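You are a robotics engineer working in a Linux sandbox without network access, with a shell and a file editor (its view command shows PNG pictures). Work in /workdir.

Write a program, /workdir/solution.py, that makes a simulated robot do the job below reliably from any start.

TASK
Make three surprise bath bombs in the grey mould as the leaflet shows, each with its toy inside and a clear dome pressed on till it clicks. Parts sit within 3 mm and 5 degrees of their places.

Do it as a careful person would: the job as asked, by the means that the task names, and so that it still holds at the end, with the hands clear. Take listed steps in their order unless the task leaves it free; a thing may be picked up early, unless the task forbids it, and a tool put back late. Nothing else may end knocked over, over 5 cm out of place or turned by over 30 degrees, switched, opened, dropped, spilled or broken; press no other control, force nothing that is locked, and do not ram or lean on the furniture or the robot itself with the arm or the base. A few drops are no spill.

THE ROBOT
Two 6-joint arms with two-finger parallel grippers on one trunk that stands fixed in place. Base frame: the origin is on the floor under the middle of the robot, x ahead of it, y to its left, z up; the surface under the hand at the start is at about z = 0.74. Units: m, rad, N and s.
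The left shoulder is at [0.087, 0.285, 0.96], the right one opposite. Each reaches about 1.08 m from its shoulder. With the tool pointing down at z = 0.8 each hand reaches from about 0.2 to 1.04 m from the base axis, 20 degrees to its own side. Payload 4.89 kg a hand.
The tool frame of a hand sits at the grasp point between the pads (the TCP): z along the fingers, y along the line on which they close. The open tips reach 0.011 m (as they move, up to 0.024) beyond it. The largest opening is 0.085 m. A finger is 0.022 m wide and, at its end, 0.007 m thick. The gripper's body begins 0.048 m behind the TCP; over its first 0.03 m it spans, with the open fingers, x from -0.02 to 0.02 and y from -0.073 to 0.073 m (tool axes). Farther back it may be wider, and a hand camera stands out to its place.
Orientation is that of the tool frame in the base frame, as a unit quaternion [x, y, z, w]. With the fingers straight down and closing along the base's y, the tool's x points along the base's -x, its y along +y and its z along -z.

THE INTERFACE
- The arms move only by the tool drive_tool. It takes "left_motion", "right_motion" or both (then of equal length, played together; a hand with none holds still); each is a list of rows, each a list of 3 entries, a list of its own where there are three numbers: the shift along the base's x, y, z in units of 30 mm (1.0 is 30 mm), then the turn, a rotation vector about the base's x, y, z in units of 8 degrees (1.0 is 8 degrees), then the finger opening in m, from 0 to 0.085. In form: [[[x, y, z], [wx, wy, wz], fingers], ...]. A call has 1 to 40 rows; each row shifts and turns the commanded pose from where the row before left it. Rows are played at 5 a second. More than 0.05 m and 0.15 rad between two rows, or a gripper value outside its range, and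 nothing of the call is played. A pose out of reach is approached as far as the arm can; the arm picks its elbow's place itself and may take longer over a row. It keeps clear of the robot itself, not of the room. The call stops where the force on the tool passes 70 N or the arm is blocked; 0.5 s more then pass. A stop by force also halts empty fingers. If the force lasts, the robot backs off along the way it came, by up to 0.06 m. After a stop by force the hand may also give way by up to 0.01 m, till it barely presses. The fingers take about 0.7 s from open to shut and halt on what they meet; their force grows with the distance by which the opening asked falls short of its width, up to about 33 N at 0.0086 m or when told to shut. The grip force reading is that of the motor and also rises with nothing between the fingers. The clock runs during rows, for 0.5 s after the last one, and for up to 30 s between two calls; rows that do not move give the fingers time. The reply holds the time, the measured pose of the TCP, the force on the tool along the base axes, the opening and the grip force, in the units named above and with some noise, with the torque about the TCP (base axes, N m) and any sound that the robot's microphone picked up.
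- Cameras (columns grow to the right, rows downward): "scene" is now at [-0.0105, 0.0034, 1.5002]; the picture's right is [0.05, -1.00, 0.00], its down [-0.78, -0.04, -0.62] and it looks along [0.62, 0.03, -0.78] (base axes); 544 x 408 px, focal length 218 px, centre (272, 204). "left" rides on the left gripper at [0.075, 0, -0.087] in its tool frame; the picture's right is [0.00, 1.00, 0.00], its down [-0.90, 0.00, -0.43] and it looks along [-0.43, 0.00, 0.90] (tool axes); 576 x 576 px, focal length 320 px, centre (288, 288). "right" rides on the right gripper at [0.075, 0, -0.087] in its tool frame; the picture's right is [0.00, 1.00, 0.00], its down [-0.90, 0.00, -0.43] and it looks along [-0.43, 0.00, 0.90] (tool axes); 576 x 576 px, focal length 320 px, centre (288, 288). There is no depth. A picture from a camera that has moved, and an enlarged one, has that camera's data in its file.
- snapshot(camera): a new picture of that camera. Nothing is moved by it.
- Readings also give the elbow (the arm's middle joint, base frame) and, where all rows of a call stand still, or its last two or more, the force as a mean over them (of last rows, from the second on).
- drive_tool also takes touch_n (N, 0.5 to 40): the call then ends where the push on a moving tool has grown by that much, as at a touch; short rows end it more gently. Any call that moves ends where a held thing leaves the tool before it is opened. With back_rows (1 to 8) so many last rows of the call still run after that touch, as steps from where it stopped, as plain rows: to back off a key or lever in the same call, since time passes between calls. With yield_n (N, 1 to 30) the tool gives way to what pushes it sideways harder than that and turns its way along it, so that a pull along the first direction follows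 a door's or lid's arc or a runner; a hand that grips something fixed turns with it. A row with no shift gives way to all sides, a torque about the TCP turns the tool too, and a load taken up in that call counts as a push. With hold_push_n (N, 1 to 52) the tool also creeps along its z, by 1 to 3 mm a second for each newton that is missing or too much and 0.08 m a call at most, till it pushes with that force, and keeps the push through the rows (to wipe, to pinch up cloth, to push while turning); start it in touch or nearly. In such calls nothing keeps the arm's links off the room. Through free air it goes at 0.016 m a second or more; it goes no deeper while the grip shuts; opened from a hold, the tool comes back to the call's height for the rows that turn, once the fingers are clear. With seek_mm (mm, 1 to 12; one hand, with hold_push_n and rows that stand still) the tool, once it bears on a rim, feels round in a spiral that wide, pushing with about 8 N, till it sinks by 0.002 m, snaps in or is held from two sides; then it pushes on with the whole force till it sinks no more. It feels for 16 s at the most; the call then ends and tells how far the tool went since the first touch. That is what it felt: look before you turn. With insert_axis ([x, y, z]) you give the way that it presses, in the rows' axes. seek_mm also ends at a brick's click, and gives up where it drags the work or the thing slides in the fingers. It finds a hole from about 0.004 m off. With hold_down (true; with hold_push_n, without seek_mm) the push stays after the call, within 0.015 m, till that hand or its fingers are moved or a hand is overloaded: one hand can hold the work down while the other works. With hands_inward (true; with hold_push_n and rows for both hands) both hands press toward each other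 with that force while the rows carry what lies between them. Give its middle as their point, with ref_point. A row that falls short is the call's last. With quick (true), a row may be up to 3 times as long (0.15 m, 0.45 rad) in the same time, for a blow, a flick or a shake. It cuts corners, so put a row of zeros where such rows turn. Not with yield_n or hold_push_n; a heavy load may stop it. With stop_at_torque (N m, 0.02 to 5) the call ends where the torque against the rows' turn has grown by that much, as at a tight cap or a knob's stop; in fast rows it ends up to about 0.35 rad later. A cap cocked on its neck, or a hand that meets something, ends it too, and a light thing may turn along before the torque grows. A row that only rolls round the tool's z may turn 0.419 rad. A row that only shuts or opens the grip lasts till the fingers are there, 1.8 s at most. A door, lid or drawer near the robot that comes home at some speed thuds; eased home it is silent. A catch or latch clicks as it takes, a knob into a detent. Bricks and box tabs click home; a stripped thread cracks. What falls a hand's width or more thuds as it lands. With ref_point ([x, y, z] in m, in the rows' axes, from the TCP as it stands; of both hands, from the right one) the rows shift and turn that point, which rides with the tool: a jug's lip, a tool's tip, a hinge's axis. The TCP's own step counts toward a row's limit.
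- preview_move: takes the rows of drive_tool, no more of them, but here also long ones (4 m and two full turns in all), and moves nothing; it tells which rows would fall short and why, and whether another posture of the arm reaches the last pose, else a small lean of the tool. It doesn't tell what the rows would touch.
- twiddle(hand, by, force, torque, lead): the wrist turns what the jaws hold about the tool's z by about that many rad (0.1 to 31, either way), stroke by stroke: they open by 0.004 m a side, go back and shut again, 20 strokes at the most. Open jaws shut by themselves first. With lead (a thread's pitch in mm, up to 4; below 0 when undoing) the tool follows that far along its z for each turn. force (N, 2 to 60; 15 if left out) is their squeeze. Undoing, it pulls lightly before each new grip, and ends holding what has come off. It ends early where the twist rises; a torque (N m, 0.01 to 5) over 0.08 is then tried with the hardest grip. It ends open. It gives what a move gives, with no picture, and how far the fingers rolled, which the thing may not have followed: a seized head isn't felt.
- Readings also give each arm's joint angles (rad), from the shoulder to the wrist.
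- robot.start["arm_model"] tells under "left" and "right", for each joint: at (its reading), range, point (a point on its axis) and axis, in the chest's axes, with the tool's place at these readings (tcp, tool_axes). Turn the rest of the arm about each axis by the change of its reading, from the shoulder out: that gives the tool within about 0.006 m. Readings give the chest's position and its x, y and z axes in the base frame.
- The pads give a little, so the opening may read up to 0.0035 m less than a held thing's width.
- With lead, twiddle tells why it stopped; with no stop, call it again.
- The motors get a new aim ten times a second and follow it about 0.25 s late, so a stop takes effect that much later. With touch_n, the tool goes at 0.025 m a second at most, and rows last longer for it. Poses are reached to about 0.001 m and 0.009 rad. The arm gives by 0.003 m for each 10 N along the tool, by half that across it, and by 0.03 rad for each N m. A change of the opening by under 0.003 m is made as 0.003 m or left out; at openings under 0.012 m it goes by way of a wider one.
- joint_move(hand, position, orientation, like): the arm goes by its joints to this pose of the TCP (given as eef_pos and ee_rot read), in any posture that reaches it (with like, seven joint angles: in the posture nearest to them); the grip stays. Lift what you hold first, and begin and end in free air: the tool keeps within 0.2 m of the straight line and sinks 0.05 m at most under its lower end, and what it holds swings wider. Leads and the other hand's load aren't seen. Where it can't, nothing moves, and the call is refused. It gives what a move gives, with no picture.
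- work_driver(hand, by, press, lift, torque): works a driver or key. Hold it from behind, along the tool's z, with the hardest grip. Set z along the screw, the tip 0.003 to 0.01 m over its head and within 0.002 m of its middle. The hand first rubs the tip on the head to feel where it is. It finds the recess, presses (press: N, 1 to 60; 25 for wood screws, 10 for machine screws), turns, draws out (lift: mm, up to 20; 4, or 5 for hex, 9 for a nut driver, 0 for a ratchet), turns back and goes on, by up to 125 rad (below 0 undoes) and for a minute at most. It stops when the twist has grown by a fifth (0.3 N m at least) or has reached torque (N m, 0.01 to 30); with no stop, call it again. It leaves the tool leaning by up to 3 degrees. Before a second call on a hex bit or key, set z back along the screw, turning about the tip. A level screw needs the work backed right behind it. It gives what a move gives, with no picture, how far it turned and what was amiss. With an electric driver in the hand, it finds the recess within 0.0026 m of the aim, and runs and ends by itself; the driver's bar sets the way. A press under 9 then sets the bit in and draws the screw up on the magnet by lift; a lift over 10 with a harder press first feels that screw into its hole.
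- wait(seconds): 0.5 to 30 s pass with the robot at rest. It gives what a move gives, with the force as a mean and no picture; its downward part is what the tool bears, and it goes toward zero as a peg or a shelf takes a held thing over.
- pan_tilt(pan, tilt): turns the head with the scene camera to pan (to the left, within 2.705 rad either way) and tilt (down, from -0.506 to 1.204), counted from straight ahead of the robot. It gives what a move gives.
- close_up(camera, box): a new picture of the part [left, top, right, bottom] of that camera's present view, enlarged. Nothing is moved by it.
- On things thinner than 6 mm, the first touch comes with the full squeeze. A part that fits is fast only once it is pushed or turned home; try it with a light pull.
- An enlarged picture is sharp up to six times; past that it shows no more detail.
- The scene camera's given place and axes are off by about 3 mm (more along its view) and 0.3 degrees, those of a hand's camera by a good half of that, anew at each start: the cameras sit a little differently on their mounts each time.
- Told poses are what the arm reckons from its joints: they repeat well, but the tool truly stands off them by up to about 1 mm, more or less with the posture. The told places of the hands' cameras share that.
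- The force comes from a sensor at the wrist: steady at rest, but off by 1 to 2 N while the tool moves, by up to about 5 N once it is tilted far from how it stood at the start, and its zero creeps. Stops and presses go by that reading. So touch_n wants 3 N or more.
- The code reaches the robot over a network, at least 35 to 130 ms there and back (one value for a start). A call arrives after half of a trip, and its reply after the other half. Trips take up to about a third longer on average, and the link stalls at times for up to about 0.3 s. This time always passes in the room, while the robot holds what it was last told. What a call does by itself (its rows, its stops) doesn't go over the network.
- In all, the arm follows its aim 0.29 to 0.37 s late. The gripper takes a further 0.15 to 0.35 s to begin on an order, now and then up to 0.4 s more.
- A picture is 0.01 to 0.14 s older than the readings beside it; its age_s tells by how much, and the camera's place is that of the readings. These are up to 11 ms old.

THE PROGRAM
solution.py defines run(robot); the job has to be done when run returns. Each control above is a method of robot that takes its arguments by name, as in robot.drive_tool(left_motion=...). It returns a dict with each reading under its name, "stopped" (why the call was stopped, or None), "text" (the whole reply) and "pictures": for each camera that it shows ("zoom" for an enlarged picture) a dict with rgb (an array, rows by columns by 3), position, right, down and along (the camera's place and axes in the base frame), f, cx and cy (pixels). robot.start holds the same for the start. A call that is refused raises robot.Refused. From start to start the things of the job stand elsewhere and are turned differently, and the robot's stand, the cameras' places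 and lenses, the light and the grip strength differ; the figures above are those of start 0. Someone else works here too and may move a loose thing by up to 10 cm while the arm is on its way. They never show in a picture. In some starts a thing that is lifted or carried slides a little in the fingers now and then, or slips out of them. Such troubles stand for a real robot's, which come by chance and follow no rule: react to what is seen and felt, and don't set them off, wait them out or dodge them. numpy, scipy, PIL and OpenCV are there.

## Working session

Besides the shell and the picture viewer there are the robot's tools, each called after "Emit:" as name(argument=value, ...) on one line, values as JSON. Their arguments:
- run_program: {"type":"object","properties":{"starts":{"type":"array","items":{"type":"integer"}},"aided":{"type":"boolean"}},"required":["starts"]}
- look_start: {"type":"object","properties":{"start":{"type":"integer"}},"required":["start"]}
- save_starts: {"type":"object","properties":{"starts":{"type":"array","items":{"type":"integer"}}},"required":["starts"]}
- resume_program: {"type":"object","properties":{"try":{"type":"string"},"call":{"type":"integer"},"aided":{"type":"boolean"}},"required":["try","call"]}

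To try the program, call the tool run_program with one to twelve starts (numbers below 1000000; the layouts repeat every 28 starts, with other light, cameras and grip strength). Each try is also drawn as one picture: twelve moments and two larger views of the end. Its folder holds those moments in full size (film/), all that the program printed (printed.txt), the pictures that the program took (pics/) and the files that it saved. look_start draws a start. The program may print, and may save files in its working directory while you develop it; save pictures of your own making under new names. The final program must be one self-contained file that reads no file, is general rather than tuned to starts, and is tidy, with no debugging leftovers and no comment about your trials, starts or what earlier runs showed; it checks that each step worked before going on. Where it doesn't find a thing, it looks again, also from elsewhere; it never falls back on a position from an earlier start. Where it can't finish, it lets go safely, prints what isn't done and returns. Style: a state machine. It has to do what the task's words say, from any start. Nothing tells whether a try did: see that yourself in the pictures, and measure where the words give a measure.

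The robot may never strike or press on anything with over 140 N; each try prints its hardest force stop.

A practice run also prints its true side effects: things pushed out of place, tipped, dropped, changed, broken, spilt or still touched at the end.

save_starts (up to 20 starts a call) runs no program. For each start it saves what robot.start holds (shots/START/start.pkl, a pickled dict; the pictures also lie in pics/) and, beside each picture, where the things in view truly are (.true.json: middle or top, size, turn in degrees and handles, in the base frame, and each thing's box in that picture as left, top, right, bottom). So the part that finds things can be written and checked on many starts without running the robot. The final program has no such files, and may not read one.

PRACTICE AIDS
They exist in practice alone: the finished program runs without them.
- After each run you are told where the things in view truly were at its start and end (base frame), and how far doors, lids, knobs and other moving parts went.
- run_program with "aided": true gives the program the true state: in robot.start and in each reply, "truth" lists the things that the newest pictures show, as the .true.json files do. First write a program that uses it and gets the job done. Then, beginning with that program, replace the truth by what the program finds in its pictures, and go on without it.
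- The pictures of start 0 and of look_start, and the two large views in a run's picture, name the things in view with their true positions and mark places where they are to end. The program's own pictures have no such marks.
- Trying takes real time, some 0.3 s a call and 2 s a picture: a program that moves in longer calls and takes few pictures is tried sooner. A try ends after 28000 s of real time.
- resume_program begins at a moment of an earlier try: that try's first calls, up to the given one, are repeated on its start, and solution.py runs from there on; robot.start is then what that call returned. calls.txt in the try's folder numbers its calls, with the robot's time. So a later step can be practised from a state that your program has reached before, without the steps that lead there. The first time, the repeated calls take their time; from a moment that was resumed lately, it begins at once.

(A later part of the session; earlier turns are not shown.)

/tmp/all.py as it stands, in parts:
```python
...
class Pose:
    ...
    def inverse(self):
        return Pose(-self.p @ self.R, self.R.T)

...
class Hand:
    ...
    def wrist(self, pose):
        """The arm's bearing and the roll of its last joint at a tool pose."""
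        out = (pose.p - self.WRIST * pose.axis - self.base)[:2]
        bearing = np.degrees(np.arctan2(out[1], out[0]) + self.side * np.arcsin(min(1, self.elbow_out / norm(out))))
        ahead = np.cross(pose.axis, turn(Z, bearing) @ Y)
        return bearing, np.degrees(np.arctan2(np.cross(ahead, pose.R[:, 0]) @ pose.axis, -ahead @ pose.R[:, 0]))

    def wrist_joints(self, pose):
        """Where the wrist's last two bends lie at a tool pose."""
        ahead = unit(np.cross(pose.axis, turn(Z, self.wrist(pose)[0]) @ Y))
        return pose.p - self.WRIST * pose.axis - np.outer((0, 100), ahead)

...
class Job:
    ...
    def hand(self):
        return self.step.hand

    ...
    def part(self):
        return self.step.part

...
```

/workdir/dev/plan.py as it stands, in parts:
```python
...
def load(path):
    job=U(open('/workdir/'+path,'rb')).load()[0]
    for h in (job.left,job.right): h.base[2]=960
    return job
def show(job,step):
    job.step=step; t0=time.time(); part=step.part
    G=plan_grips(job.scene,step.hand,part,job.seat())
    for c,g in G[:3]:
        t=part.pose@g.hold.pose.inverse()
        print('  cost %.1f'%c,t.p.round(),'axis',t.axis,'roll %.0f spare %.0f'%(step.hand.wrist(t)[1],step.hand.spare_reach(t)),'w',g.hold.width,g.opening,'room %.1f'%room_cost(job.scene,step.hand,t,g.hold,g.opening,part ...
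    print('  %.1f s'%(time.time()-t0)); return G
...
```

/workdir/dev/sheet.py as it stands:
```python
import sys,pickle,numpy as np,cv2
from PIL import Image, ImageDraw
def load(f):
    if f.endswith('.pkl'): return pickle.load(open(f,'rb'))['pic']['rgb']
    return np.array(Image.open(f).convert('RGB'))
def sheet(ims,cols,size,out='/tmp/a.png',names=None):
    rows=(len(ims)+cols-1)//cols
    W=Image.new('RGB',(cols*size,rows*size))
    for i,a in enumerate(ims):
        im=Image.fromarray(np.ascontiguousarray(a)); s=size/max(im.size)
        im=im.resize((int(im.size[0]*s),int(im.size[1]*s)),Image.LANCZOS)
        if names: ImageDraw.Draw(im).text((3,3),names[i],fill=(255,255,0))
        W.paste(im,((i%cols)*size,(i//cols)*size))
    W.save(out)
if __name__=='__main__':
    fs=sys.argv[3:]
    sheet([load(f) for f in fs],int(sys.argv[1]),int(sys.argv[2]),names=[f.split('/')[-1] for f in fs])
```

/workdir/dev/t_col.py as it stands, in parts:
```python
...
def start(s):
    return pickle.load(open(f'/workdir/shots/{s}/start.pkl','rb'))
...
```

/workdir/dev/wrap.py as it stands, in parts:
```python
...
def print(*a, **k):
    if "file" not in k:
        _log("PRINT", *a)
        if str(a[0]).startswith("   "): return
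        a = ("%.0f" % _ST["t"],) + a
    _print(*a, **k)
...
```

```bash
cd /workdir && cat dev/wrap.py dev/build.sh dev/plan.py dev/t_col.py dev/t_ball.py dev/one.py dev/sum.py; cat runs/033_start68/log.txt | tail -80
```

```text
# ======== practice logging (never part of the final file)
import pickle, time, sys, os
np.set_printoptions(precision=1, suppress=True, linewidth=200)
_LOG = open("log.txt", "w"); _ST = dict(t=0, truth=[], n=0, state="", job=None, last=None, calls=0)
def _log(*a): print("%4.0f #%d" % (_ST["t"], _ST["calls"]), *a, file=_LOG, flush=True)
_print = print
def print(*a, **k):
    if "file" not in k:
        _log("PRINT", *a)
        if str(a[0]).startswith("   "): return
        a = ("%.0f" % _ST["t"],) + a
    _print(*a, **k)
class _Spy:
    def __init__(s, r): s.r = r; s.start = r.start; s.Refused = r.Refused
    def __getattr__(s, n):
        def call(**k):
            out = getattr(s.r, n)(**k); _ST["t"] = out.get("time_s", _ST["t"]); _ST["calls"] += 1
            if out.get("truth") is not None: _ST["truth"] = out["truth"]
            if n == "drive_tool":
                h = "left" if "left_motion" in k else "right"; _ST["last"] = out
                snd = [l for l in out["text"].splitlines() if l.startswith("heard")]
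                if out["stopped"] or snd or "touch_n" in k and _ST["state"] != "grasp":
                    _log("   drive", np.array(out[h + "_eef_pos"]) * 1000, "F", out[h + "_contact_force"], "w %.1f" % (out[h + "_width"] * 1000), (out["stopped"] or "")[:110], snd or "")
            return out
        return call
def _true(shape, pose):
    key = {LOWER: "lower", UPPER: "upper", DOME: "mould dome", DUCK: "duck", FISH: "fish", FROG: "frog", MOULD: "cup mould"}.get(shape)
    T = [t for t in _ST["truth"] if key and key in t["name"]]
    if not T: return ""
    c = pose(Z * 10.5 if isinstance(shape, Toy) else Z * 8.75 if shape is MOULD else shape.centre); t = min(T, key=lambda t: norm(np.array(t["centre"]) * 1000 - c))
    return "err %s true t%s y%s" % (c - np.array(t["centre"]) * 1000, t.get("tilt"), t.get("yaw"))
def _save(tag, views, shape, pose, screens=()):
    ims = []
    for v in views:
        im = np.uint8(v.rgb * 255 * (0.6 + 0.4 * v.clear[..., None]))
        for p in v.project(v.outline(shape, pose, screens)[0]): cv2.circle(im, (int(p[0] * 16), int(p[1] * 16)), 18, (255, 0, 255), -1, cv2.LINE_AA, 4)
        ims.append(im)
    _ST["n"] += 1; cv2.imwrite("f%03d_%s.jpg" % (_ST["n"], tag), np.hstack(ims)[..., ::-1]); return "f%03d" % _ST["n"]
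_depth = [0]
def _wrapfit(f, get):
    def g(*a, **k):
        _depth[0] += 1
        try: fit = f(*a, **k)
        finally: _depth[0] -= 1
        shape, views, screens = get(*a, **k)
        if not _depth[0] and not isinstance(shape, Gripper):
            _log("   fit", _save(_ST["state"], views, shape, fit.pose, screens), type(shape).__name__, fit.pose.p, "t%.1f y%.1f s%.2f" % (fit.pose.tilt, fit.pose.yaw, fit.support), _true(shape, fit.pose))
        return fit
    return g
refine = _wrapfit(refine, lambda shape, pose, views, slack, reaches=0, screens=(), **k: (shape, views, screens))
measure_round = _wrapfit(measure_round, lambda thing, near, views, screens=(), **k: (thing.shape, views, screens))
measure_toy = _wrapfit(measure_toy, lambda thing, near, views, screens=(), **k: (thing.shape, views, screens))
def _state(name):
    f = getattr(Job, name)
    def g(self, *a, **k):
        _ST["state"] = name
        if name == "next_step": _dump(self)
        if name not in ("next_step",): _log(name.upper(), self.part.name if self.step else "", ("w %.1f" % self.hand.width) if self.step else "")
        if name == "grasp":
            t = self.part.pose @ self.grip.hold.pose.inverse()
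            _log("   tool", t.p, "lean %.0f roll %.0f open %d width %.0f room %.1f" % (angle_between(t.axis, -Z), self.hand.wrist(t)[1], self.grip.opening, self.grip.hold.width, room_cost(self.scene, self.hand, t, self.grip.hold, self.grip.opening, self.part)), "turning" if self.grip.put_down else "")
        if name == "set_in": _log("   goal", a[0].p, "aside", a[1][:2], "lean %.1f" % angle_between(a[0].axis, -Z), "held", self.hand.held.pose.p, "planned", self.grip.hold.pose.p)
        out = f(self, *a, **k)
        if name == "calibrate": _log("   offsets", self.left.camera_offset, self.right.camera_offset, "back", self.scene.back, [(p.name[:8], p.pose and p.pose.p.round()) for p in self.scene.parts])
        return out
    setattr(Job, name, g)
for _n in ("survey calibrate next_step locate approach grasp put_down aim set_in check adjust press recover finish search search_mould").split():
    if hasattr(Job, _n): _state(_n)
_accept = Job.accept
def _acc(self, pose):
    c = self.seat().p
    _log("   off", self.off_seat(pose), "%.1f %.1f" % (wrap(pose.yaw - self.seat().yaw) * (self.part.colour in TOYS), pose.tilt), "cam", self.hand.camera_offset,
         [(t["name"][:5], round(t["centre"][2] * 1000), t.get("tilt")) for t in _ST["truth"] if norm(np.array(t["centre"][:2]) * 1000 - c[:2]) < 5])
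    return _accept(self, pose)
Job.accept = _acc
_find = find_again
def find_again(thing, view, screens):
    _depth[0] += 1
    try: fit = _find(thing, view, screens)
    finally: _depth[0] -= 1
    _log("   fit", _save(_ST["state"], [view], thing.shape, fit.pose, screens), type(thing.shape).__name__, fit.pose.p, "t%.1f y%.1f s%.2f" % (fit.pose.tilt, fit.pose.yaw, fit.support), _true(thing.shape, fit.pose))
    return fit
_RESUME = None; _EXP = None
_NAMED = "LOWER UPPER DOME DUCK FISH FROG MOULD BOARD".split()
class _P(pickle.Pickler):
    def persistent_id(s, o):
        if isinstance(o, _Spy): return "robot"
        if isinstance(o, type) and globals().get(o.__name__) is o and o.__module__ == Job.__module__: return o.__name__
        for n in _NAMED:
            if o is globals()[n]: return n
def _dump(job):
    for h in (job.left, job.right): h.lens.rgb = h.lens.clear = None
    with open("state_%d.pkl" % _ST["calls"], "wb") as f: _P(f).dump((job, _ST["calls"], _ST["t"]))
def _load(path, spy):
    class U(pickle.Unpickler):
        def persistent_load(s, n): return spy if n == "robot" else globals()[n]
    job, _ST["calls"], _ST["t"] = U(open(path, "rb")).load()
    for h in (job.left, job.right): h.base[2] = 960
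    return job
def run(robot):
    t0 = time.time(); spy = _Spy(robot)
    if _RESUME:
        job = _load(_RESUME, spy); job.survey = job.next_step
    else: job = Job(spy)
    (_EXP or Job.run)(job); _print("real %.0f s" % (time.time() - t0))

#!/bin/bash
# build.sh [final | [state.pkl|-] [experiment.py]]
cd /workdir
cat src/[0-9]*.py > solution.py
if [ "$1" != final ]; then
  cat dev/wrap.py >> solution.py
  [ -n "$1" ] && [ "$1" != - ] && echo "_RESUME = '/workdir/$1'" >> solution.py
  [ -n "$2" ] && cat $2 >> solution.py
fi
python3 -c "import ast;ast.parse(open('solution.py').read())" && python3 -m pyflakes solution.py 2>/dev/null | head; wc -l solution.py
# offline: load a state, set a part's pose from the log and list the grips
from lib import *
import lib
class U(pickle.Unpickler):
    def persistent_load(s, n): return None if n == "robot" else getattr(lib,n)
def load(path):
    job=U(open('/workdir/'+path,'rb')).load()[0]
    for h in (job.left,job.right): h.base[2]=960
    return job
def show(job,step):
    job.step=step; t0=time.time(); part=step.part
    G=plan_grips(job.scene,step.hand,part,job.seat())
    for c,g in G[:3]:
        t=part.pose@g.hold.pose.inverse()
        print('  cost %.1f'%c,t.p.round(),'axis',t.axis,'roll %.0f spare %.0f'%(step.hand.wrist(t)[1],step.hand.spare_reach(t)),'w',g.hold.width,g.opening,'room %.1f'%room_cost(job.scene,step.hand,t,g.hold,g.opening,part),'down tilt %.0f'%g.put_down.tilt if g.put_down else '')
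    print('  %.1f s'%(time.time()-t0)); return G
def down(job,g):
    s=job.step; t0=time.time()
    if not g.put_down: return
    s.hand.pose=s.part.pose@g.hold.pose.inverse()
    for c,t in plan_put_down(job.scene,s.hand,s.part,g.hold,g.opening,g.put_down)[:3]: print('     down %.1f'%c,t.p.round(),t.axis,'roll %.0f'%s.hand.wrist(t)[1],'room %.1f'%room_cost(job.scene,s.hand,t,g.hold,g.opening,s.part))
    print('     %.1f s'%(time.time()-t0), 'back',job.scene.back)
if __name__=='__main__':
    job=load('runs/024_start6/state_225.pkl'); G=show(job,job.steps[5]); down(job,G[0][1])
    job=load('runs/028_start37/state_290.pkl'); G=show(job,job.steps[7]); down(job,G[0][1])
    job=load('runs/028_start40/state_345.pkl'); G=show(job,job.steps[8]); down(job,G[0][1])
    for k,z,t in ((8,771.5,180),(9,775,90),(9,798.5,180)):
        s=job.steps[k]; s.part.pose=Pose((660,s.hand.side*250-100,z),turn(X,t)); G=show(job,s); down(job,G[0][1])
from lib import *
def start(s):
    return pickle.load(open(f'/workdir/shots/{s}/start.pkl','rb'))
def view(st,h):
    tool=Pose(np.array(st[h+'_eef_pos'])*1000,Rotation.from_quat(st[h+'_ee_rot']).as_matrix())
    return View(st['pictures'][h],tool,85)
def truth(s):
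    T={}
    for c in ('scene','left','right'):
        d=json.load(open(f'/workdir/shots/{s}/pics/000_{c}.true.json')); d=d if isinstance(d,list) else [v for v in d.values() if isinstance(v,list)][0]
        for t in d: T[t['name'],tuple(t['centre'])]=t
    return list(T.values())
SHOTS=[s for s in sorted(int(p.split('/')[-1]) for p in glob.glob('/workdir/shots/*')) if s>50]
def hsv(c): return cv2.cvtColor(np.float32(c).reshape(1,1,3),cv2.COLOR_RGB2HSV)[0,0]
if __name__=='__main__':
  rows=[]
  for s in SHOTS:
    st=start(s); T=truth(s)
    for h in ('left','right'):
        v=view(st,h); row={}
        mask=np.zeros(v.clear.shape,np.uint8)
        for c in Gripper(85).in_view: cv2.fillConvexPoly(mask,cv2.convexHull(np.int32(v.project(v.tool(c)))),1)
        mask=cv2.erode(mask,np.ones((15,15)))>0
        px=v.rgb[mask]; px=px[(px.max(1)<0.4)&(px.max(1)>0.05)]; row['pad']=px.mean(0)
        for t in T:
            c=np.array(t['centre'])*1000; R=turn(Z,t.get('yaw',0))
            if 'cup mould' in t['name']: P=np.array([(x,y,2.8) for x in(-115,-40,40,115) for y in (-35,-20,0,20,35)])@R.T+c; k='mould'
            elif t['name'] in('shell board','toy and dome board'): P=np.array([(x,y,3.5) for x in range(-80,81,20) for y in range(-80,81,20)])+c; k='wood'
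            else: continue
            ok=v.shows(P)
            if ok.sum()>6 and (k not in row or (k=='wood' and (c[1]>0)==(h=='left'))): row[k]=np.median(v.colours(P)[ok],0)
        rows.append((s,h,row))
  pickle.dump(rows,open('/tmp/rows.pkl','wb'))
  lr=lambda c:np.log(c[[0,2]]/c[1])
  A=np.array([np.r_[lr(r['pad']),lr(r['mould']),lr(r['wood']),r['pad'][1],r['mould'][1],r['wood'][0]] for s,h,r in rows if 'mould' in r and 'wood' in r])
  np.set_printoptions(precision=3); print(len(A)); print('mean',A.mean(0)); print('sd',A.std(0)); print('min',A.min(0)); print('max',A.max(0)); print(np.corrcoef(A.T).round(2))
  print('mould-pad sd',(A[:,2:4]-A[:,:2]).std(0),'wood-pad',(A[:,4:6]-A[:,:2]).std(0),'wood-mould',(A[:,4:6]-A[:,2:4]).std(0))
  W=np.array([hsv(r['wood']) for s,h,r in rows if 'wood' in r]); print(np.percentile(W,[0,2,10,50,90,98,100],axis=0))
  W=np.array([hsv(r['wood']/r['pad']*r['pad'][1]*0.5) for s,h,r in rows if 'wood' in r]); print(np.percentile(W,[0,2,10,50,90,98,100],axis=0))
from lib import *
import re
BALL = Round(BOWL + [(r, 48 - z) for r, z in BOWL[::-1]], creases=[(24, 24)])
def zooms(run):
    "log fits with their zoom picture, matched by order of close_up calls"
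    calls=open(run+'/calls.txt').read().splitlines()
    return calls
def view_of(path,offset):
    j=json.load(open(path[:-4]+'.json')); j['rgb']=cv2.imread(path)[...,::-1].copy()
    right,down,along=(np.array(j[k]) for k in ('right','down','along'))
    R=np.transpose([-0.9*down-0.43*along,right,-0.43*down+0.9*along]); u,_,vt=np.linalg.svd(R); R=u@vt
    return View(j,Pose(np.array(j['position'])*1000-R@Hand.CAMERA,R),85,offset)
if __name__=='__main__':
  ims=[]
  for run in sorted(glob.glob('/workdir/runs/031*')+glob.glob('/workdir/runs/028*')):
    L=open(run+'/log.txt').read().splitlines(); Zs=sorted(glob.glob(run+'/pics/*zoom.png'))
    off=[np.array(x.split(),float) for x in re.findall(r'\[([^\]]*)\]',[l for l in L if 'offsets' in l][0])[:2]][1]
    out=[]
    for i,l in enumerate(L):
        if 'CHECK dome' in l:
            f=[x for x in L[i:i+4] if 'Round' in x][0]
            p=np.array(re.search(r'Round \[([^\]]*)\]',f).group(1).split(),float)
            jpg=cv2.imread(glob.glob(run+'/'+re.search(r'f\d\d\d',f).group(0)+'*')[0])
            best=None
            for z in Zs:
                j=json.load(open(z[:-4]+'.json')); e=np.array(j['position'])*1000
                if abs(e[2]-935.5)<3 and 80<norm((e-p)[:2])<100:
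                    v=view_of(z,off); d=np.abs(v.rgb[...,::-1]*255-jpg).mean() if jpg.shape==v.rgb.shape else 999
                    if best is None or d<best[0]: best=(d,v)
            v=best[1]; start=Pose((p[0],p[1],747.5))
            fits=[refine(BALL,start.turned(turn(turn(Z,b)@X,t),start(BALL.centre)).moved(Z*t/5),[v],(2,2,1,6,6,0.01),(2.5,2,1.5,1,0.6,0.6)) for t,b in ((0,0),(8,0),(8,90),(8,180),(8,270))]
            fit=fits[0]; b=max(fits,key=lambda f:f.support)
            out.append('t%4.1f s%.2f z%4.1f (%4.1f %.2f)'%(fit.pose.tilt,fit.support,fit.pose(BALL.centre)[2]-771.5,b.pose.tilt,b.support))
    print(run[-11:],' | '.join(out))
_next = Job.next_step
def _one(self):
    if _ST.setdefault("seated", len(self.scene.seated)) < len(self.scene.seated): return None
    return _next(self)
Job.next_step = _one
_load0 = _load
def _load(path, spy):
    import glob
    here = np.array(spy.start["right_eef_pos"] + spy.start["left_eef_pos"]) * 1000
    def dist(p):
        j = _load0(p, spy); return norm(np.r_[j.right.pose.p, j.left.pose.p] - here) + abs(_ST["t"] - spy.start["time_s"])
    return _load0(min(path.split("+"), key=dist), spy)
# short verdict per run from its log: troubles, and the true state of each cup when last seen
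import re,glob,sys
for f in sorted(sum([glob.glob(a+'/log.txt') for a in sys.argv[1:]],[])):
    L=open(f).read().splitlines(); bad=[]
    for l in L:
        if '   off' in l and '[(' in l:
            for n,z,t in eval(l[l.index('[('):]):
                if t not in (0,None) and t>1 or {'lower':761,'upper':783,'tiny ':770}.get(n,z)!=z: bad.append((l[:4],n,z,t))
    print(f[5:-8],bad)
 437 #258 GRASP white upper shell w 85.1
 437 #258    tool [715.4 184.  771.2] lean 0 roll -21 open 62 width 48 room 0.0 
 450 #263 AIM white upper shell w 47.9
 454 #265    fit f057 Mould [ 703.8 -103.   740. ] t0.0 y-84.0 s0.94 err [-0.2 -1.  -0.3] true t0 y-84.0
 454 #266    fit f058 Round [727.7 -34.8 813.4] t0.6 y5.7 s0.97 err [-0.2 -0.8  0.4] true t0 y-84.0
 454 #266    fit f059 Round [727.8 -34.9 813.3] t0.2 y6.0 s0.94 err [-0.1 -0.9  0.3] true t0 y-84.0
 454 #266    fit f060 Toy [701.3 -23.5 759.5] t0.0 y-113.8 s0.88 err [-0.7 -0.5 -0. ] true t0 y-113.0
 454 #266    fit f061 Round [700.6 -23.1 747.5] t0.0 y-113.2 s0.96 err [-0.4 -1.1  0.3] true t0 y-166.0
 454 #266 SET_IN white upper shell w 47.9
 454 #266    goal [701.9 -23.7 794.5] aside [-0.8 -0.2] lean 0.1 held [ 0.7  0.6 23. ] planned [ 0.   0.  23.7]
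 458 #268    drive [701.2 -24.4 801.8] F [-0.5, 0.3, 0.4] w 47.9  
 462 #269    drive [701.3 -24.4 794.8] F [-1.3, 0.7, 5.0] w 47.9  
 466 #271 CHECK white upper shell w 59.8
 470 #274    fit f062 Mould [ 703.7 -103.3  740. ] t0.0 y-83.9 s1.00 err [-0.3 -1.3 -0.3] true t0 y-84.0
 470 #275    fit f063 Round [701.  -24.  771.5] t1.1 y-113.5 s0.99 err [-0.2 -1.   0.5] true t0 y-84.0
 470 #275    off [-0.4 -0.9  0.1] 0.0 1.1 cam [ 0.5 -0.7  0.6] [('lower', 761, 0), ('tiny ', 770, 0), ('upper', 783, 0)]
 470 #275 LOCATE purple upper shell w 85.1
 478 #279    fit f064 Round [715.3 268.8 747.5] t0.3 y0.2 s1.00 err [ 0.3 -1.2  0.5] true t0 y-90.0
 478 #279 APPROACH purple upper shell w 85.1
 481 #283    fit f065 Round [715.1 269.  747.5] t0.0 y0.2 s1.00 err [ 0.1 -1.   0.5] true t0 y-90.0
 481 #283 GRASP purple upper shell w 85.1
 481 #283    tool [715.1 269.  771.2] lean 0 roll 2 open 62 width 48 room 0.0 
 493 #288 AIM purple upper shell w 47.9
 500 #290    fit f066 Mould [ 703.9 -102.6  740. ] t0.0 y-83.8 s0.95 err [-0.1 -0.6 -0.3] true t0 y-84.0
 500 #291    fit f067 Round [ 741.4 -199.3  813.9] t0.8 y-37.9 s1.00 err [-0.5 -0.2  0.9] true t1 y-128.0
 500 #291    fit f068 Round [ 741.8 -199.6  813.4] t1.3 y-38.4 s1.00 err [-0.4 -0.4  0.4] true t1 y-128.0
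 500 #291    fit f069 Toy [ 717.4 -181.7  759.5] t0.0 y-113.7 s0.91 err [-0.6 -0.7  0. ] true t0 y-114.0
 500 #291    fit f070 Round [ 718.3 -181.6  747.5] t0.0 y-113.7 s0.96 err [ 0.3 -0.6  0.3] true t0 y-109.0
 500 #291 SET_IN purple upper shell w 47.9
 500 #291    goal [ 717.9 -181.6  794.5] aside [-0.2 -0.1] lean 0.4 held [-0.6  0.5 23. ] planned [ 0.   0.  23.7]
 505 #293    drive [ 717.6 -182.4  801.9] F [0.4, 0.1, 0.2] w 47.9  
 508 #294    drive [ 717.6 -181.3  794.5] F [0.6, 0.1, 4.7] w 47.9  
 512 #296 CHECK purple upper shell w 60.5
 515 #299    fit f071 Mould [ 704.  -103.2  740. ] t0.0 y-83.9 s0.97 err [ 0.  -1.2 -0.3] true t0 y-84.0
 515 #300    fit f072 Round [ 718.3 -181.8  771.6] t1.1 y-114.7 s0.98 err [ 0.1 -0.7  0.6] true t0 y-129.0
 515 #300    off [-0.3  0.4  0.1] -0.0 1.1 cam [ 0.5 -0.7  0.5] [('lower', 761, 0), ('tiny ', 770, 0), ('upper', 783, 0)]
 522 #301 LOCATE dome for the pink cup w 85.1
 530 #305    fit f073 Round [ 584.7 -253.5  744.5] t9.1 y2.4 s0.88 err [-0.4  0.6  0.7] true t9 y140.0
 530 #305 APPROACH dome for the pink cup w 85.1
 534 #309    fit f074 Round [ 584.6 -253.5  744.6] t9.1 y2.4 s0.97 err [-0.5  0.5  0.7] true t9 y140.0
 534 #309 GRASP dome for the pink cup w 85.1
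 534 #309    tool [ 584.4 -248.5  776.1] lean 9 roll -6 open 69 width 55 room 0.0 
 546 #314 AIM dome for the pink cup w 53.6
 551 #316    fit f075 Mould [ 703.4 -103.   740. ] t0.0 y-84.0 s0.97 err [-0.6 -1.  -0.3] true t0 y-84.0
 551 #317    fit f076 Round [727.4  -6.1 813.1] t0.4 y36.3 s0.99 err [ 0.2  0.  -0.4] true t0 y174.0
 551 #317    fit f077 Round [727.3  -6.1 813.4] t0.4 y36.3 s0.97 err [ 0.1  0.  -0.1] true t0 y174.0
 551 #317    fit f078 Round [700.6 -23.8 771.5] t0.0 y-113.6 s0.81 err [-0.4 -0.8  0.5] true t0 y-84.0
 551 #317 SET_IN dome for the pink cup w 53.6
 551 #317    goal [700.3 -22.5 784.8] aside [-0.4 -1. ] lean 0.2 held [-0.4 -0.7 32.1] planned [ 0.   0.  31.9]
 556 #319    drive [698.5 -22.9 793.7] F [-0.1, 0.0, -0.1] w 55.3  
 560 #320    drive [701.2 -22.6 784.7] F [-0.5, 0.3, 4.4] w 55.3  
 564 #322 CHECK dome for the pink cup w 67.5
 568 #325    fit f079 Mould [ 703.2 -102.9  740. ] t0.0 y-83.8 s0.99 err [-0.8 -0.9 -0.3] true t0 y-84.0
 568 #326    fit f080 Round [700.9 -23.  753.1] t0.6 y-115.6 s0.94 err [-0.8 -1.   0.6] true t0 y173.0
 568 #326    off [ 0.7 -0.3  0.5] -0.0 0.6 cam [ 0.6 -1.4 -1.7] [('lower', 761, 0), ('upper', 783, 0), ('mould', 778, 0)]
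 568 #326 PRESS dome for the pink cup w 85.1
 579 #330    drive [701.3 -22.6 826.1] F [0.8, 0.5, 0.6] w 0.0 stopped in row 24 (right hand): the force on the tool changed by as much as was asked; the commanded pose now  ['heard: snap']
 580 #331 LOCATE dome for the green cup w 0.0
 591 #336    fit f081 Round [ 632.1 -433.6  747.4] t0.2 y4.1 s0.96 err [-1.   0.3 -0.1] true t0 y101.0
 591 #336 APPROACH dome for the green cup w 85.1
 593 #340    fit f082 Round [ 631.8 -433.   747.5] t0.0 y4.1 s0.96 err [-1.2  1.   0. ] true t0 y101.0
 593 #340 GRASP dome for the green cup w 85.1
 593 #340    tool [ 631.8 -433.   779.4] lean 0 roll -26 open 69 width 55 room 0.0 
 605 #345 AIM dome for the green cup w 54.2
 610 #347    fit f083 Mould [ 703.3 -102.4  740. ] t0.0 y-83.9 s0.99 err [-0.7 -0.4 -0.3] true t0 y-84.0
 610 #348    fit f084 Round [ 743.3 -164.1  813.1] t0.1 y81.3 s0.98 err [ 0.3 -0.1 -0.4] true t0 y178.0
 610 #348    fit f085 Round [ 743.3 -164.1  813.2] t0.1 y81.5 s0.98 err [ 0.3 -0.1 -0.3] true t0 y178.0
 610 #348    fit f086 Round [ 717.7 -181.1  771.5] t0.0 y-114.6 s0.95 err [-0.3 -0.1  0.5] true t0 y-129.0
 610 #348 SET_IN dome for the green cup w 54.2
 610 #348    goal [ 716.9 -181.4  784.2] aside [-0.1  0.2] lean 0.2 held [-0.8 -0.4 31.5] planned [ 0.   0.  31.9]
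 615 #350    drive [ 716.1 -181.3  793. ] F [-0.1, -0.1, -0.2] w 54.2  
 619 #351    drive [ 717.1 -181.5  783.7] F [-0.5, -0.3, 4.5] w 56.0  
 623 #353 CHECK dome for the green cup w 67.2
 627 #356    fit f087 Mould [ 703.1 -102.4  740. ] t0.0 y-83.9 s0.93 err [-0.9 -0.4 -0.3] true t0 y-84.0
 627 #357    fit f088 Round [ 717.4 -181.5  753.1] t0.6 y-115.5 s0.93 err [-0.4 -0.5  0.6] true t0 y177.0
 627 #357    off [ 0.1 -0.2  0.4] -0.0 0.6 cam [ 0.6 -1.4 -1.7] [('lower', 761, 0), ('upper', 783, 0), ('mould', 778, 0)]
 627 #357 PRESS dome for the green cup w 85.1
 638 #361    drive [ 718.7 -181.1  826.2] F [-0.2, 0.6, 1.6] w 0.0 stopped in row 23 (right hand): the force on the tool changed by as much as was asked; the commanded pose now  ['heard: snap']
 639 #362 FINISH dome for the green cup w 0.0
 644 #363 PRINT Not done: fish, yellow upper shell, dome for the blue cup
```

```bash
cd /workdir && grep -n -i -A14 "LOCATE fish" runs/033_start68/log.txt | head -120; cat dev/lib.py; python3 dev/sum.py 'runs/033*' 'runs/031*'
```

```text
92: 281 #145 LOCATE fish w 85.1
93- 290 #149    fit f038 Toy [ 557.1 -511.3  747.7] t93.4 y95.7 s0.97 err [ 0.7 -0.3 -0.9] true t92 y95.0
94- 290 #149 APPROACH fish w 85.1
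95- 295 #153    fit f039 Toy [ 555.  -511.7  749.3] t93.4 y95.7 s0.92 err [-1.5 -0.7  0.7] true t92 y95.0
96- 295 #153 GRASP fish w 85.1
97- 295 #153    tool [ 529.9 -514.2  769.2] lean 33 roll 40 open 35 width 23 room 0.0 turning
98- 306 #157    drive [ 530.3 -514.8  771.7] F [0.5, -1.8, -0.4] w 11.2 stopped in row 4 (right hand): the held thing left the tool; the commanded pose is now the measured one 
99- 306 #157 PRINT fish: the grip missed
100- 306 #157 RECOVER fish w 11.2
101: 309 #159 LOCATE fish w 22.7
102- 319 #164    fit f040 Toy [ 569.7 -514.1  747.4] t93.4 y89.2 s0.97 err [ 1.2  0.1 -1.2] true t92 y89.0
103- 319 #164 APPROACH fish w 85.1
104- 324 #168    fit f041 Toy [ 566.1 -513.9  749.7] t93.4 y89.2 s0.87 err [-2.3  0.3  1.1] true t92 y89.0
105- 324 #168 GRASP fish w 85.1
106- 324 #168    tool [ 541.  -513.4  769.6] lean 33 roll 31 open 35 width 23 room 0.0 turning
107- 334 #172    drive [ 540.3 -514.2  773.7] F [-0.7, -1.7, 1.6] w 5.3 stopped in row 2 (right hand): the held thing left the tool; the commanded pose is now the measured one 
108- 334 #172 PRINT fish: the grip missed
109- 334 #172 RECOVER fish w 5.3
110: 336 #173 LOCATE fish w 5.3
111- 346 #178    fit f042 Toy [ 573.6 -519.5  751.4] t105.8 y54.7 s0.97 err [ 0.7  0.2 -1.4] true t105 y87.0
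112- 346 #178 APPROACH fish w 85.1
113- 346 #184 PRINT fish: out of reach
114- 346 #184 RECOVER fish w 85.1
115: 346 #184 LOCATE fish w 85.1
116- 353 #188    fit f043 Toy [ 573.4 -519.6  751.6] t105.7 y54.8 s0.97 err [ 0.4  0.2 -1.2] true t105 y87.0
117- 353 #188 APPROACH fish w 85.1
118- 353 #194 PRINT fish: out of reach
119- 353 #194 RECOVER fish w 85.1
120: 353 #194 LOCATE fish w 85.1
121- 360 #198    fit f044 Toy [ 573.5 -519.6  751.7] t105.7 y54.8 s0.97 err [ 0.5  0.2 -1.1] true t105 y87.0
122- 360 #198 APPROACH fish w 85.1
123- 360 #204 PRINT fish: out of reach
124- 360 #204 RECOVER fish w 85.1
125: 360 #204 LOCATE fish w 85.1
126- 367 #208    fit f045 Toy [ 573.4 -519.5  751.7] t105.7 y54.7 s0.98 err [ 0.5  0.3 -1.2] true t105 y87.0
127- 367 #208 APPROACH fish w 85.1
128- 367 #214 PRINT fish: out of reach
129- 367 #214 RECOVER fish w 85.1
130: 367 #214 LOCATE fish w 85.1
131- 374 #218    fit f046 Toy [ 573.4 -519.4  752. ] t105.8 y54.8 s0.97 err [ 0.5  0.3 -0.9] true t105 y87.0
132- 374 #218 APPROACH fish w 85.1
133- 374 #224 PRINT fish: out of reach
134- 374 #224 RECOVER fish w 85.1
135- 374 #224 LOCATE frog w 85.1
136- 382 #228    fit f047 Toy [ 697.6 -339.3  745.9] t0.3 y110.1 s0.99 err [ 0.6  0.7 -1.6] true t0 y110.0
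137- 382 #228 APPROACH frog w 85.1
138- 386 #232    fit f048 Toy [ 697.1 -338.3  747.5] t0.0 y110.1 s0.95 err [ 0.1  1.7 -0. ] true t0 y110.0
139- 386 #232 GRASP frog w 85.1
140- 386 #232    tool [ 697.1 -338.3  779.7] lean 0 roll -65 open 30 width 16 room 0.0 
141- 398 #237 AIM frog w 16.1
142- 404 #239    fit f049 Mould [ 704.1 -102.8  740. ] t0.0 y-83.9 s0.95 err [ 0.1 -0.8 -0.3] true t0 y-84.0
143- 404 #240    fit f050 Toy [ 732.3 -151.9  813.3] t0.4 y-114.2 s0.93 err [ 0.2 -0.9 -0.2] true t0 y-114.0
144- 404 #240    fit f051 Toy [ 732.3 -151.7  813. ] t0.3 y-114.0 s0.93 err [ 0.3 -0.7 -0.5] true t0 y-114.0
import sys,pickle,glob,time,json,os
sys.path.insert(0,'/workdir/dev')
from sheet import sheet
exec(compile(''.join(open(f).read() for f in sorted(glob.glob('/workdir/src/[0-9]*.py'))),'/tmp/all.py','exec'))
open('/tmp/all.py','w').write(''.join(open(f).read() for f in sorted(glob.glob('/workdir/src/[0-9]*.py'))))
np.set_printoptions(precision=2,suppress=True,linewidth=170)
STARTS=(0,1,3,4,5,6,7,8,9,10,11,12)
def data(s): return pickle.load(open(f'/workdir/data/{s}.pkl','rb'))
def mkview(p,offset=np.zeros(3),mask=True):
    r=p['r']; h=p['hand']; tool=Pose(np.array(r[h+'_eef_pos'])*1000,Rotation.from_quat(r[h+'_ee_rot']).as_matrix())
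    return View(p['pic'],tool,r[h+'_width']*1000 if mask else None,offset)
def draw(view,shape,pose,screens=(),im=None,scale=1,colour=(255,0,255)):
    if im is None: im=cv2.resize(np.uint8(view.rgb*255*(0.6+0.4*view.clear[...,None])),None,fx=scale,fy=scale)
    P,_=view.outline(shape,pose,screens)
    for p in (view.project(P)+.5)*scale-.5 if len(P) else []: cv2.circle(im,(int(p[0]*16),int(p[1]*16)),24,colour,-1,cv2.LINE_AA,4)
    return imTraceback (most recent call last):
  File "/workdir/dev/sum.py", line 7, in <module>
    for n,z,t in eval(l[l.index('[('):]):
                 ~~~~^^^^^^^^^^^^^^^^^^^
  File "<string>", line 1, in <module>
NameError: name 'array' is not defined. Did you forget to import 'array'?
```

```bash
cd /workdir && for s in 87 69; do echo == $s; grep -B16 -A3 "grip missed" runs/033_start$s/log.txt | cut -c1-200; done
```

```text
== 87
 238 #115    fit f032 Toy [652.2  70.3 813.3] t0.7 y-120.7 s0.90 err [ 0.3 -0.6 -0.2] true t0 y-121.0
 238 #115    fit f033 Round [635.2  41.1 747.5] t0.0 y-120.7 s0.98 err [ 0.2 -0.9  0.3] true t0 y-93.0
 238 #115 SET_IN duck w 16.0
 238 #115    goal [635.   40.3 791.8] aside [-0.4 -0.2] lean 1.0 held [-0.7  0.  32.3] planned [ 0.   0.  32.2]
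 242 #117    drive [635.   39.8 811.4] F [-1.0, -0.1, 0.2] w 16.0  
 246 #118    drive [634.7  40.  800. ] F [-0.7, -0.3, 0.1] w 16.0  
 250 #120 CHECK duck w 28.0
 255 #123    fit f034 Mould [629.  -38.6 740. ] t0.0 y-90.4 s1.00 err [ 0.  -0.6 -0.2] true t0 y-90.0
 255 #124    fit f035 Toy [635.3  40.7 759.5] t0.5 y-121.2 s0.98 err [-0.6 -0.2  0. ] true t0 y-121.0
 255 #124    off [-0.3 -0.6  0. ] -0.7 0.5 cam [ 1.5  1.5 -2.1] [('lower', 761, 0), ('tiny ', 770, 0)]
 255 #124 LOCATE fish w 85.3
 265 #128    fit f036 Toy [ 506.9 -449.3  747.8] t92.5 y144.3 s0.98 err [ 0.7  0.3 -0.7] true t92 y144.0
 265 #128 APPROACH fish w 85.3
 271 #132    fit f037 Toy [ 506.4 -449.7  749.1] t92.5 y144.3 s0.96 err [ 0.2 -0.2  0.7] true t92 y144.0
 271 #132 GRASP fish w 85.3
 271 #132    tool [ 501.5 -456.2  774.7] lean 3 roll 78 open 35 width 23 room 0.0 turning
 283 #136 PRINT fish: the grip missed
 283 #136 RECOVER fish w 10.4
 288 #139 LOCATE fish w 22.0
 297 #144    fit f038 Toy [ 506.2 -449.   747.9] t92.5 y148.9 s0.98 err [ 0.7  0.1 -0.6] true t92 y148.0
 297 #144 APPROACH fish w 85.3
 303 #148    fit f039 Toy [ 505.8 -449.7  749.1] t92.5 y148.9 s0.97 err [ 0.3 -0.7  0.7] true t92 y148.0
 303 #148 GRASP fish w 85.3
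 303 #148    tool [ 501.4 -456.5  774.7] lean 3 roll 82 open 35 width 23 room 0.0 turning
 316 #153 PUT_DOWN fish w 22.4
 323 #156    drive [ 558.1 -449.9  786.5] F [-1.0, 0.1, 0.2] w 22.4  
 326 #157    drive [ 558.5 -450.   781.9] F [-0.9, 0.0, 0.1] w 22.4 stopped in row 11 (right hand): the force on the tool changed by as much as was asked; the commanded pose now  
 329 #159 LOCATE fish w 34.9
 338 #164    fit f040 Toy [ 567.3 -450.3  754.7] t92.6 y90.1 s0.96 err [ 0.8 -0.3 -1.8] true t92 y90.0
 338 #164 APPROACH fish w 85.3
 343 #168    fit f041 Toy [ 565.  -450.1  756.6] t92.6 y90.1 s0.88 err [-1.5 -0.   0.2] true t92 y90.0
 343 #168 GRASP fish w 85.3
 343 #168    tool [ 540.1 -449.8  776.9] lean 33 roll 23 open 35 width 23 room 0.0 turning
 353 #172    drive [ 539.7 -449.6  777.6] F [-0.4, 0.0, 0.5] w 6.9 stopped in row 2 (right hand): the held thing left the tool; the commanded pose is now the measured one 
 353 #172 PRINT fish: the grip missed
 353 #172 RECOVER fish w 6.9
 355 #173 LOCATE fish w 6.9
 365 #178    fit f042 Toy [ 580.  -455.4  755. ] t92.3 y74.3 s0.96 err [ 0.9 -0.5 -1.5] true t92 y74.0
== 69
 277 #132    fit f034 Toy [627.5  90.4 812.9] t0.4 y-123.8 s0.92 err [-0.4 -0.6 -0.6] true t0 y-123.0
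 277 #132    fit f035 Round [612.4  63.9 747.5] t0.0 y-122.9 s0.97 err [-0.6 -0.1  0.3] true t0 y-74.0
 277 #132 SET_IN duck w 16.0
 277 #132    goal [612.2  63.8 791.1] aside [0.4 0.1] lean 0.1 held [ 0.2  0.  31.6] planned [ 0.   0.  32.2]
 281 #134    drive [613.   63.9 811. ] F [-0.4, 0.4, 0.8] w 16.0  
 286 #135    drive [611.9  63.8 800.5] F [-0.5, 0.1, 0.2] w 16.0  
 290 #137 CHECK duck w 27.9
 295 #140    fit f036 Mould [601.9 -15.8 740. ] t0.0 y-92.8 s1.00 err [-1.1  0.2 -0.3] true t0 y-93.0
 295 #141    fit f037 Toy [611.1  64.9 759.5] t0.6 y-121.7 s0.97 err [-0.8 -0.2 -0. ] true t0 y-121.0
 295 #141    off [-0.6  1.  -0. ] 1.2 0.6 cam [-0.9 -0.6 -0.8] [('lower', 761, 0), ('tiny ', 770, 0)]
 295 #141 LOCATE fish w 85.2
 304 #145    fit f038 Toy [ 685.  -294.9  739.5] t0.2 y-61.6 s0.95 err [-1.   0.1 -0. ] true t0 y-62.0
 304 #145 APPROACH fish w 85.2
 311 #149    fit f039 Toy [ 684.2 -295.1  740. ] t0.0 y-61.6 s0.95 err [-1.8 -0.1  0.5] true t0 y-62.0
 311 #149 GRASP fish w 85.2
 311 #149    tool [ 677.2 -298.9  768.8] lean 30 roll 33 open 35 width 23 room 33.5 turning
 323 #153 PRINT fish: the grip missed
 323 #153 RECOVER fish w 6.4
 324 #154 LOCATE fish w 6.4
 334 #159    fit f040 Toy [ 684.2 -295.1  740. ] t0.0 y0.0 s0.00 err [ 3.2 50.9  0.5] true t0 y-64.0
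```

```bash
cd /workdir && ls runs/033_start68/*.pkl runs/033_start67/*.pkl runs/033_start87/*.pkl | tr '\n' ' '; sed -n 178,186p runs/033_start68/calls.txt | cut -c1-400; sed -i 's/eval(l\[l.index(.\[(.):\])/eval(l[l.index("[("):],{"array":list})/' dev/sum.py; python3 dev/sum.py 'runs/033*'; cd dev; python3 -c "
from plan import *
job=load('runs/033_start68/state_184.pkl'); s=job.steps[4]; print(s.part.pose.p,s.part.pose.R,job.scene.back,[b.pose.p for b in job.scene.boards]); G=show(job,s)
for c,g in G: t=s.part.pose@g.hold.pose.inverse(); print(c,t.p,t.axis,s.hand.wrist(t), s.hand.wrist_joints(t))
print(s.hand.base,s.hand.elbow_out)
st=pickle.load(open('/workdir/shots/56/start.pkl','rb')); print(st['arm_model']['right'])
"
```

```text
runs/033_start67/state_124.pkl runs/033_start67/state_129.pkl runs/033_start67/state_134.pkl runs/033_start67/state_139.pkl runs/033_start67/state_144.pkl runs/033_start67/state_149.pkl runs/033_start67/state_154.pkl runs/033_start67/state_159.pkl runs/033_start67/state_198.pkl runs/033_start67/state_224.pkl runs/033_start67/state_23.pkl runs/033_start67/state_249.pkl runs/033_start67/state_275.pkl runs/033_start67/state_280.pkl runs/033_start67/state_306.pkl runs/033_start67/state_311.pkl runs/033_start67/state_48.pkl runs/033_start67/state_73.pkl runs/033_start67/state_98.pkl runs/033_start68/state_119.pkl runs/033_start68/state_145.pkl runs/033_start68/state_159.pkl runs/033_start68/state_173.pkl runs/033_start68/state_184.pkl runs/033_start68/state_194.pkl runs/033_start68/state_204.pkl runs/033_start68/state_214.pkl runs/033_start68/state_224.pkl runs/033_start68/state_23.pkl runs/033_start68/state_249.pkl runs/033_start68/state_275.pkl runs/033_start68/state_300.pkl runs/033_start68/state_326.pkl runs/033_start68/state_331.pkl runs/033_start68/state_357.pkl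 runs/033_start68/state_362.pkl runs/033_start68/state_48.pkl runs/033_start68/state_73.pkl runs/033_start68/state_99.pkl runs/033_start87/state_124.pkl runs/033_start87/state_139.pkl runs/033_start87/state_159.pkl runs/033_start87/state_173.pkl runs/033_start87/state_193.pkl runs/033_start87/state_219.pkl runs/033_start87/state_23.pkl runs/033_start87/state_238.pkl runs/033_start87/state_278.pkl runs/033_start87/state_304.pkl runs/033_start87/state_329.pkl runs/033_start87/state_354.pkl runs/033_start87/state_382.pkl runs/033_start87/state_387.pkl runs/033_start87/state_413.pkl runs/033_start87/state_418.pkl runs/033_start87/state_444.pkl runs/033_start87/state_449.pkl runs/033_start87/state_48.pkl runs/033_start87/state_73.pkl runs/033_start87/state_98.pkl 178 345.9 s close_up
179 346.9 s preview_move
180 347.0 s preview_move
181 347.0 s preview_move
182 347.1 s preview_move
183 347.1 s preview_move
184 347.2 s preview_move
185 349.0 s drive_tool
186 349.0 s close_up
[ 573.61 -519.5   751.42] [[ 0.04  0.32 -0.95]
 [ 0.91  0.38  0.17]
 [ 0.41 -0.87 -0.27]] 787.0 [array([669.81, 183.13, 740.  ]), array([ 668.07, -403.56,  740.  ])]
  cost 884.8 [ 543. -514.  743.] axis [ 0.95 -0.17  0.27] roll -35 spare 365 w 23.0 37 room 732.6 
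  cost 884.9 [ 543. -514.  743.] axis [ 0.95 -0.17  0.27] roll 145 spare 365 w 23.0 37 room 732.6 
  cost 886.3 [ 543. -514.  743.] axis [ 0.95 -0.17  0.27] roll -35 spare 365 w 23.0 31 room 732.6 
  0.4 s
884.8288727695613 [ 543.34 -514.18  742.73] [ 0.95 -0.17  0.27] (np.float64(-43.12442607086785), np.float64(-35.43338212101827)) [[ 313.99 -473.94  676.84]
 [ 337.36 -495.83  582.11]]
884.894568298258 [ 543.34 -514.18  742.73] [ 0.95 -0.17  0.27] (np.float64(-43.124426070867855), np.float64(144.56661787916175)) [[ 313.99 -473.94  676.84]
 [ 337.36 -495.83  582.11]]
886.3288727695613 [ 543.34 -514.18  742.73] [ 0.95 -0.17  0.27] (np.float64(-43.12442607086785), np.float64(-35.43338212101827)) [[ 313.99 -473.94  676.84]
 [ 337.36 -495.83  582.11]]
886.394568298258 [ 543.34 -514.18  742.73] [ 0.95 -0.17  0.27] (np.float64(-43.124426070867855), np.float64(144.56661787916175)) [[ 313.99 -473.94  676.84]
 [ 337.36 -495.83  582.11]]
1024.6219154448406 [ 543.08 -514.14  742.65] [ 0.95 -0.17  0.27] (np.float64(-43.16181649702898), np.float64(-125.44747078125238)) [[ 313.73 -473.89  676.77]
 [ 337.09 -495.8   582.04]]
1024.687376203486 [ 543.08 -514.14  742.65] [ 0.95 -0.17  0.27] (np.float64(-43.16181649702898), np.float64(54.552529218927674)) [[ 313.73 -473.89  676.77]
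 [ 337.09 -495.8   582.04]]
[  60. -420.  960.] 134.25704999999996
{'at': [0.28746, 0.14486, 0.0, 1.64969, 1.79542, 1.5701, 0.28798], 'range': [[-2.96706, 2.96706], [-1.65806, 1.95477], [0.0, 0.0], [0.03491, 2.86234], [-1.15192, 4.76475], [-2.96706, 2.96706], [-3.05433, 3.05433]], 'point': [[0.06, -0.42, 0.0], [0.0209, -0.2877, 0.0], [0.0209, -0.2877, 0.0], [0.1169, -0.3959, 0.4205], [0.4834, -0.2875, 0.3335], [0.4474, -0.1657, 0.3335], [0.5433, -0.1373, 0.2336]], 'axis': [[0.0, 0.0, 1.0], [-0.2836, 0.959, 0.0], [0.0, 0.0, 0.0], [-0.2836, 0.959, 0.0], [0.2836, -0.959, 0.0], [-0.959, -0.2836, -0.0007], [0.0005, 0.0009, -1.0]], 'slides': [False, False, False, False, False, False, False], 'tcp': [0.5434, -0.1371, 0.0915], 'tool_axes': [[-1.0, 0.0005, -0.0005], [0.0005, 1.0, 0.0009], [0.0005, 0.0009, -1.0]]}Traceback (most recent call last):
  File "/workdir/dev/sum.py", line 7, in <module>
    for n,z,t in eval(l[l.index("[("):],{"array":list}):
        ^^^^^
ValueError: not enough values to unpack (expected 3, got 2)
```

```bash
cd /workdir && grep -A40 "LOCATE fish" runs/033_start87/log.txt | sed -n 60,130p | cut -c1-180
```

```text
 469 #227    tool [ 710.9 -441.4  775.8] lean 15 roll 39 open 35 width 23 room 0.3 turning
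 481 #232 PUT_DOWN frog w 23.2
 489 #235    drive [ 674.5 -448.8  780.6] F [-0.5, -0.7, 0.5] w 23.2  
 492 #236    drive [ 674.2 -448.7  774.7] F [-0.4, -0.9, 3.5] w 23.2  
 495 #238 LOCATE frog w 34.9
 504 #243    fit f054 Toy [ 676.5 -449.6  746.3] t0.3 y60.8 s0.99 err [ 0.5  0.4 -1.2] true t0 y61.0
 504 #243 APPROACH frog w 84.8
 508 #247    fit f055 Toy [ 675.6 -449.3  747.5] t0.0 y60.8 s0.98 err [-0.4  0.7  0. ] true t0 y61.0
 508 #247 GRASP frog w 84.8
 508 #247    tool [ 675.6 -449.3  779.4] lean 0 roll -14 open 37 width 23 room 0.0 
 521 #252 AIM frog w 23.2
 528 #254    fit f056 Mould [630.3 -38.2 740. ] t0.0 y-90.4 s0.93 err [ 1.3 -0.2 -0.2] true t0 y-90.0
 528 #255    fit f057 Toy [ 608.7 -103.6  812.9] t0.6 y-120.5 s0.96 err [ 0.7 -0.5  0.4] true t1 y-121.0
 528 #255    fit f058 Toy [ 608.7 -103.6  812.9] t0.5 y-120.6 s0.96 err [ 0.7 -0.5  0.4] true t1 y-121.0
 528 #255    fit f059 Round [ 634.9 -118.9  747.5] t0.0 y-120.1 s0.94 err [ 0.9 -0.9  0.3] true t0 y-123.0
 528 #255 SET_IN frog w 23.2
 528 #255    goal [ 635.4 -118.2  791.6] aside [-0.8 -0.7] lean 0.3 held [ 0.4 -0.  32.1] planned [ 0.   0.  31.9]
```

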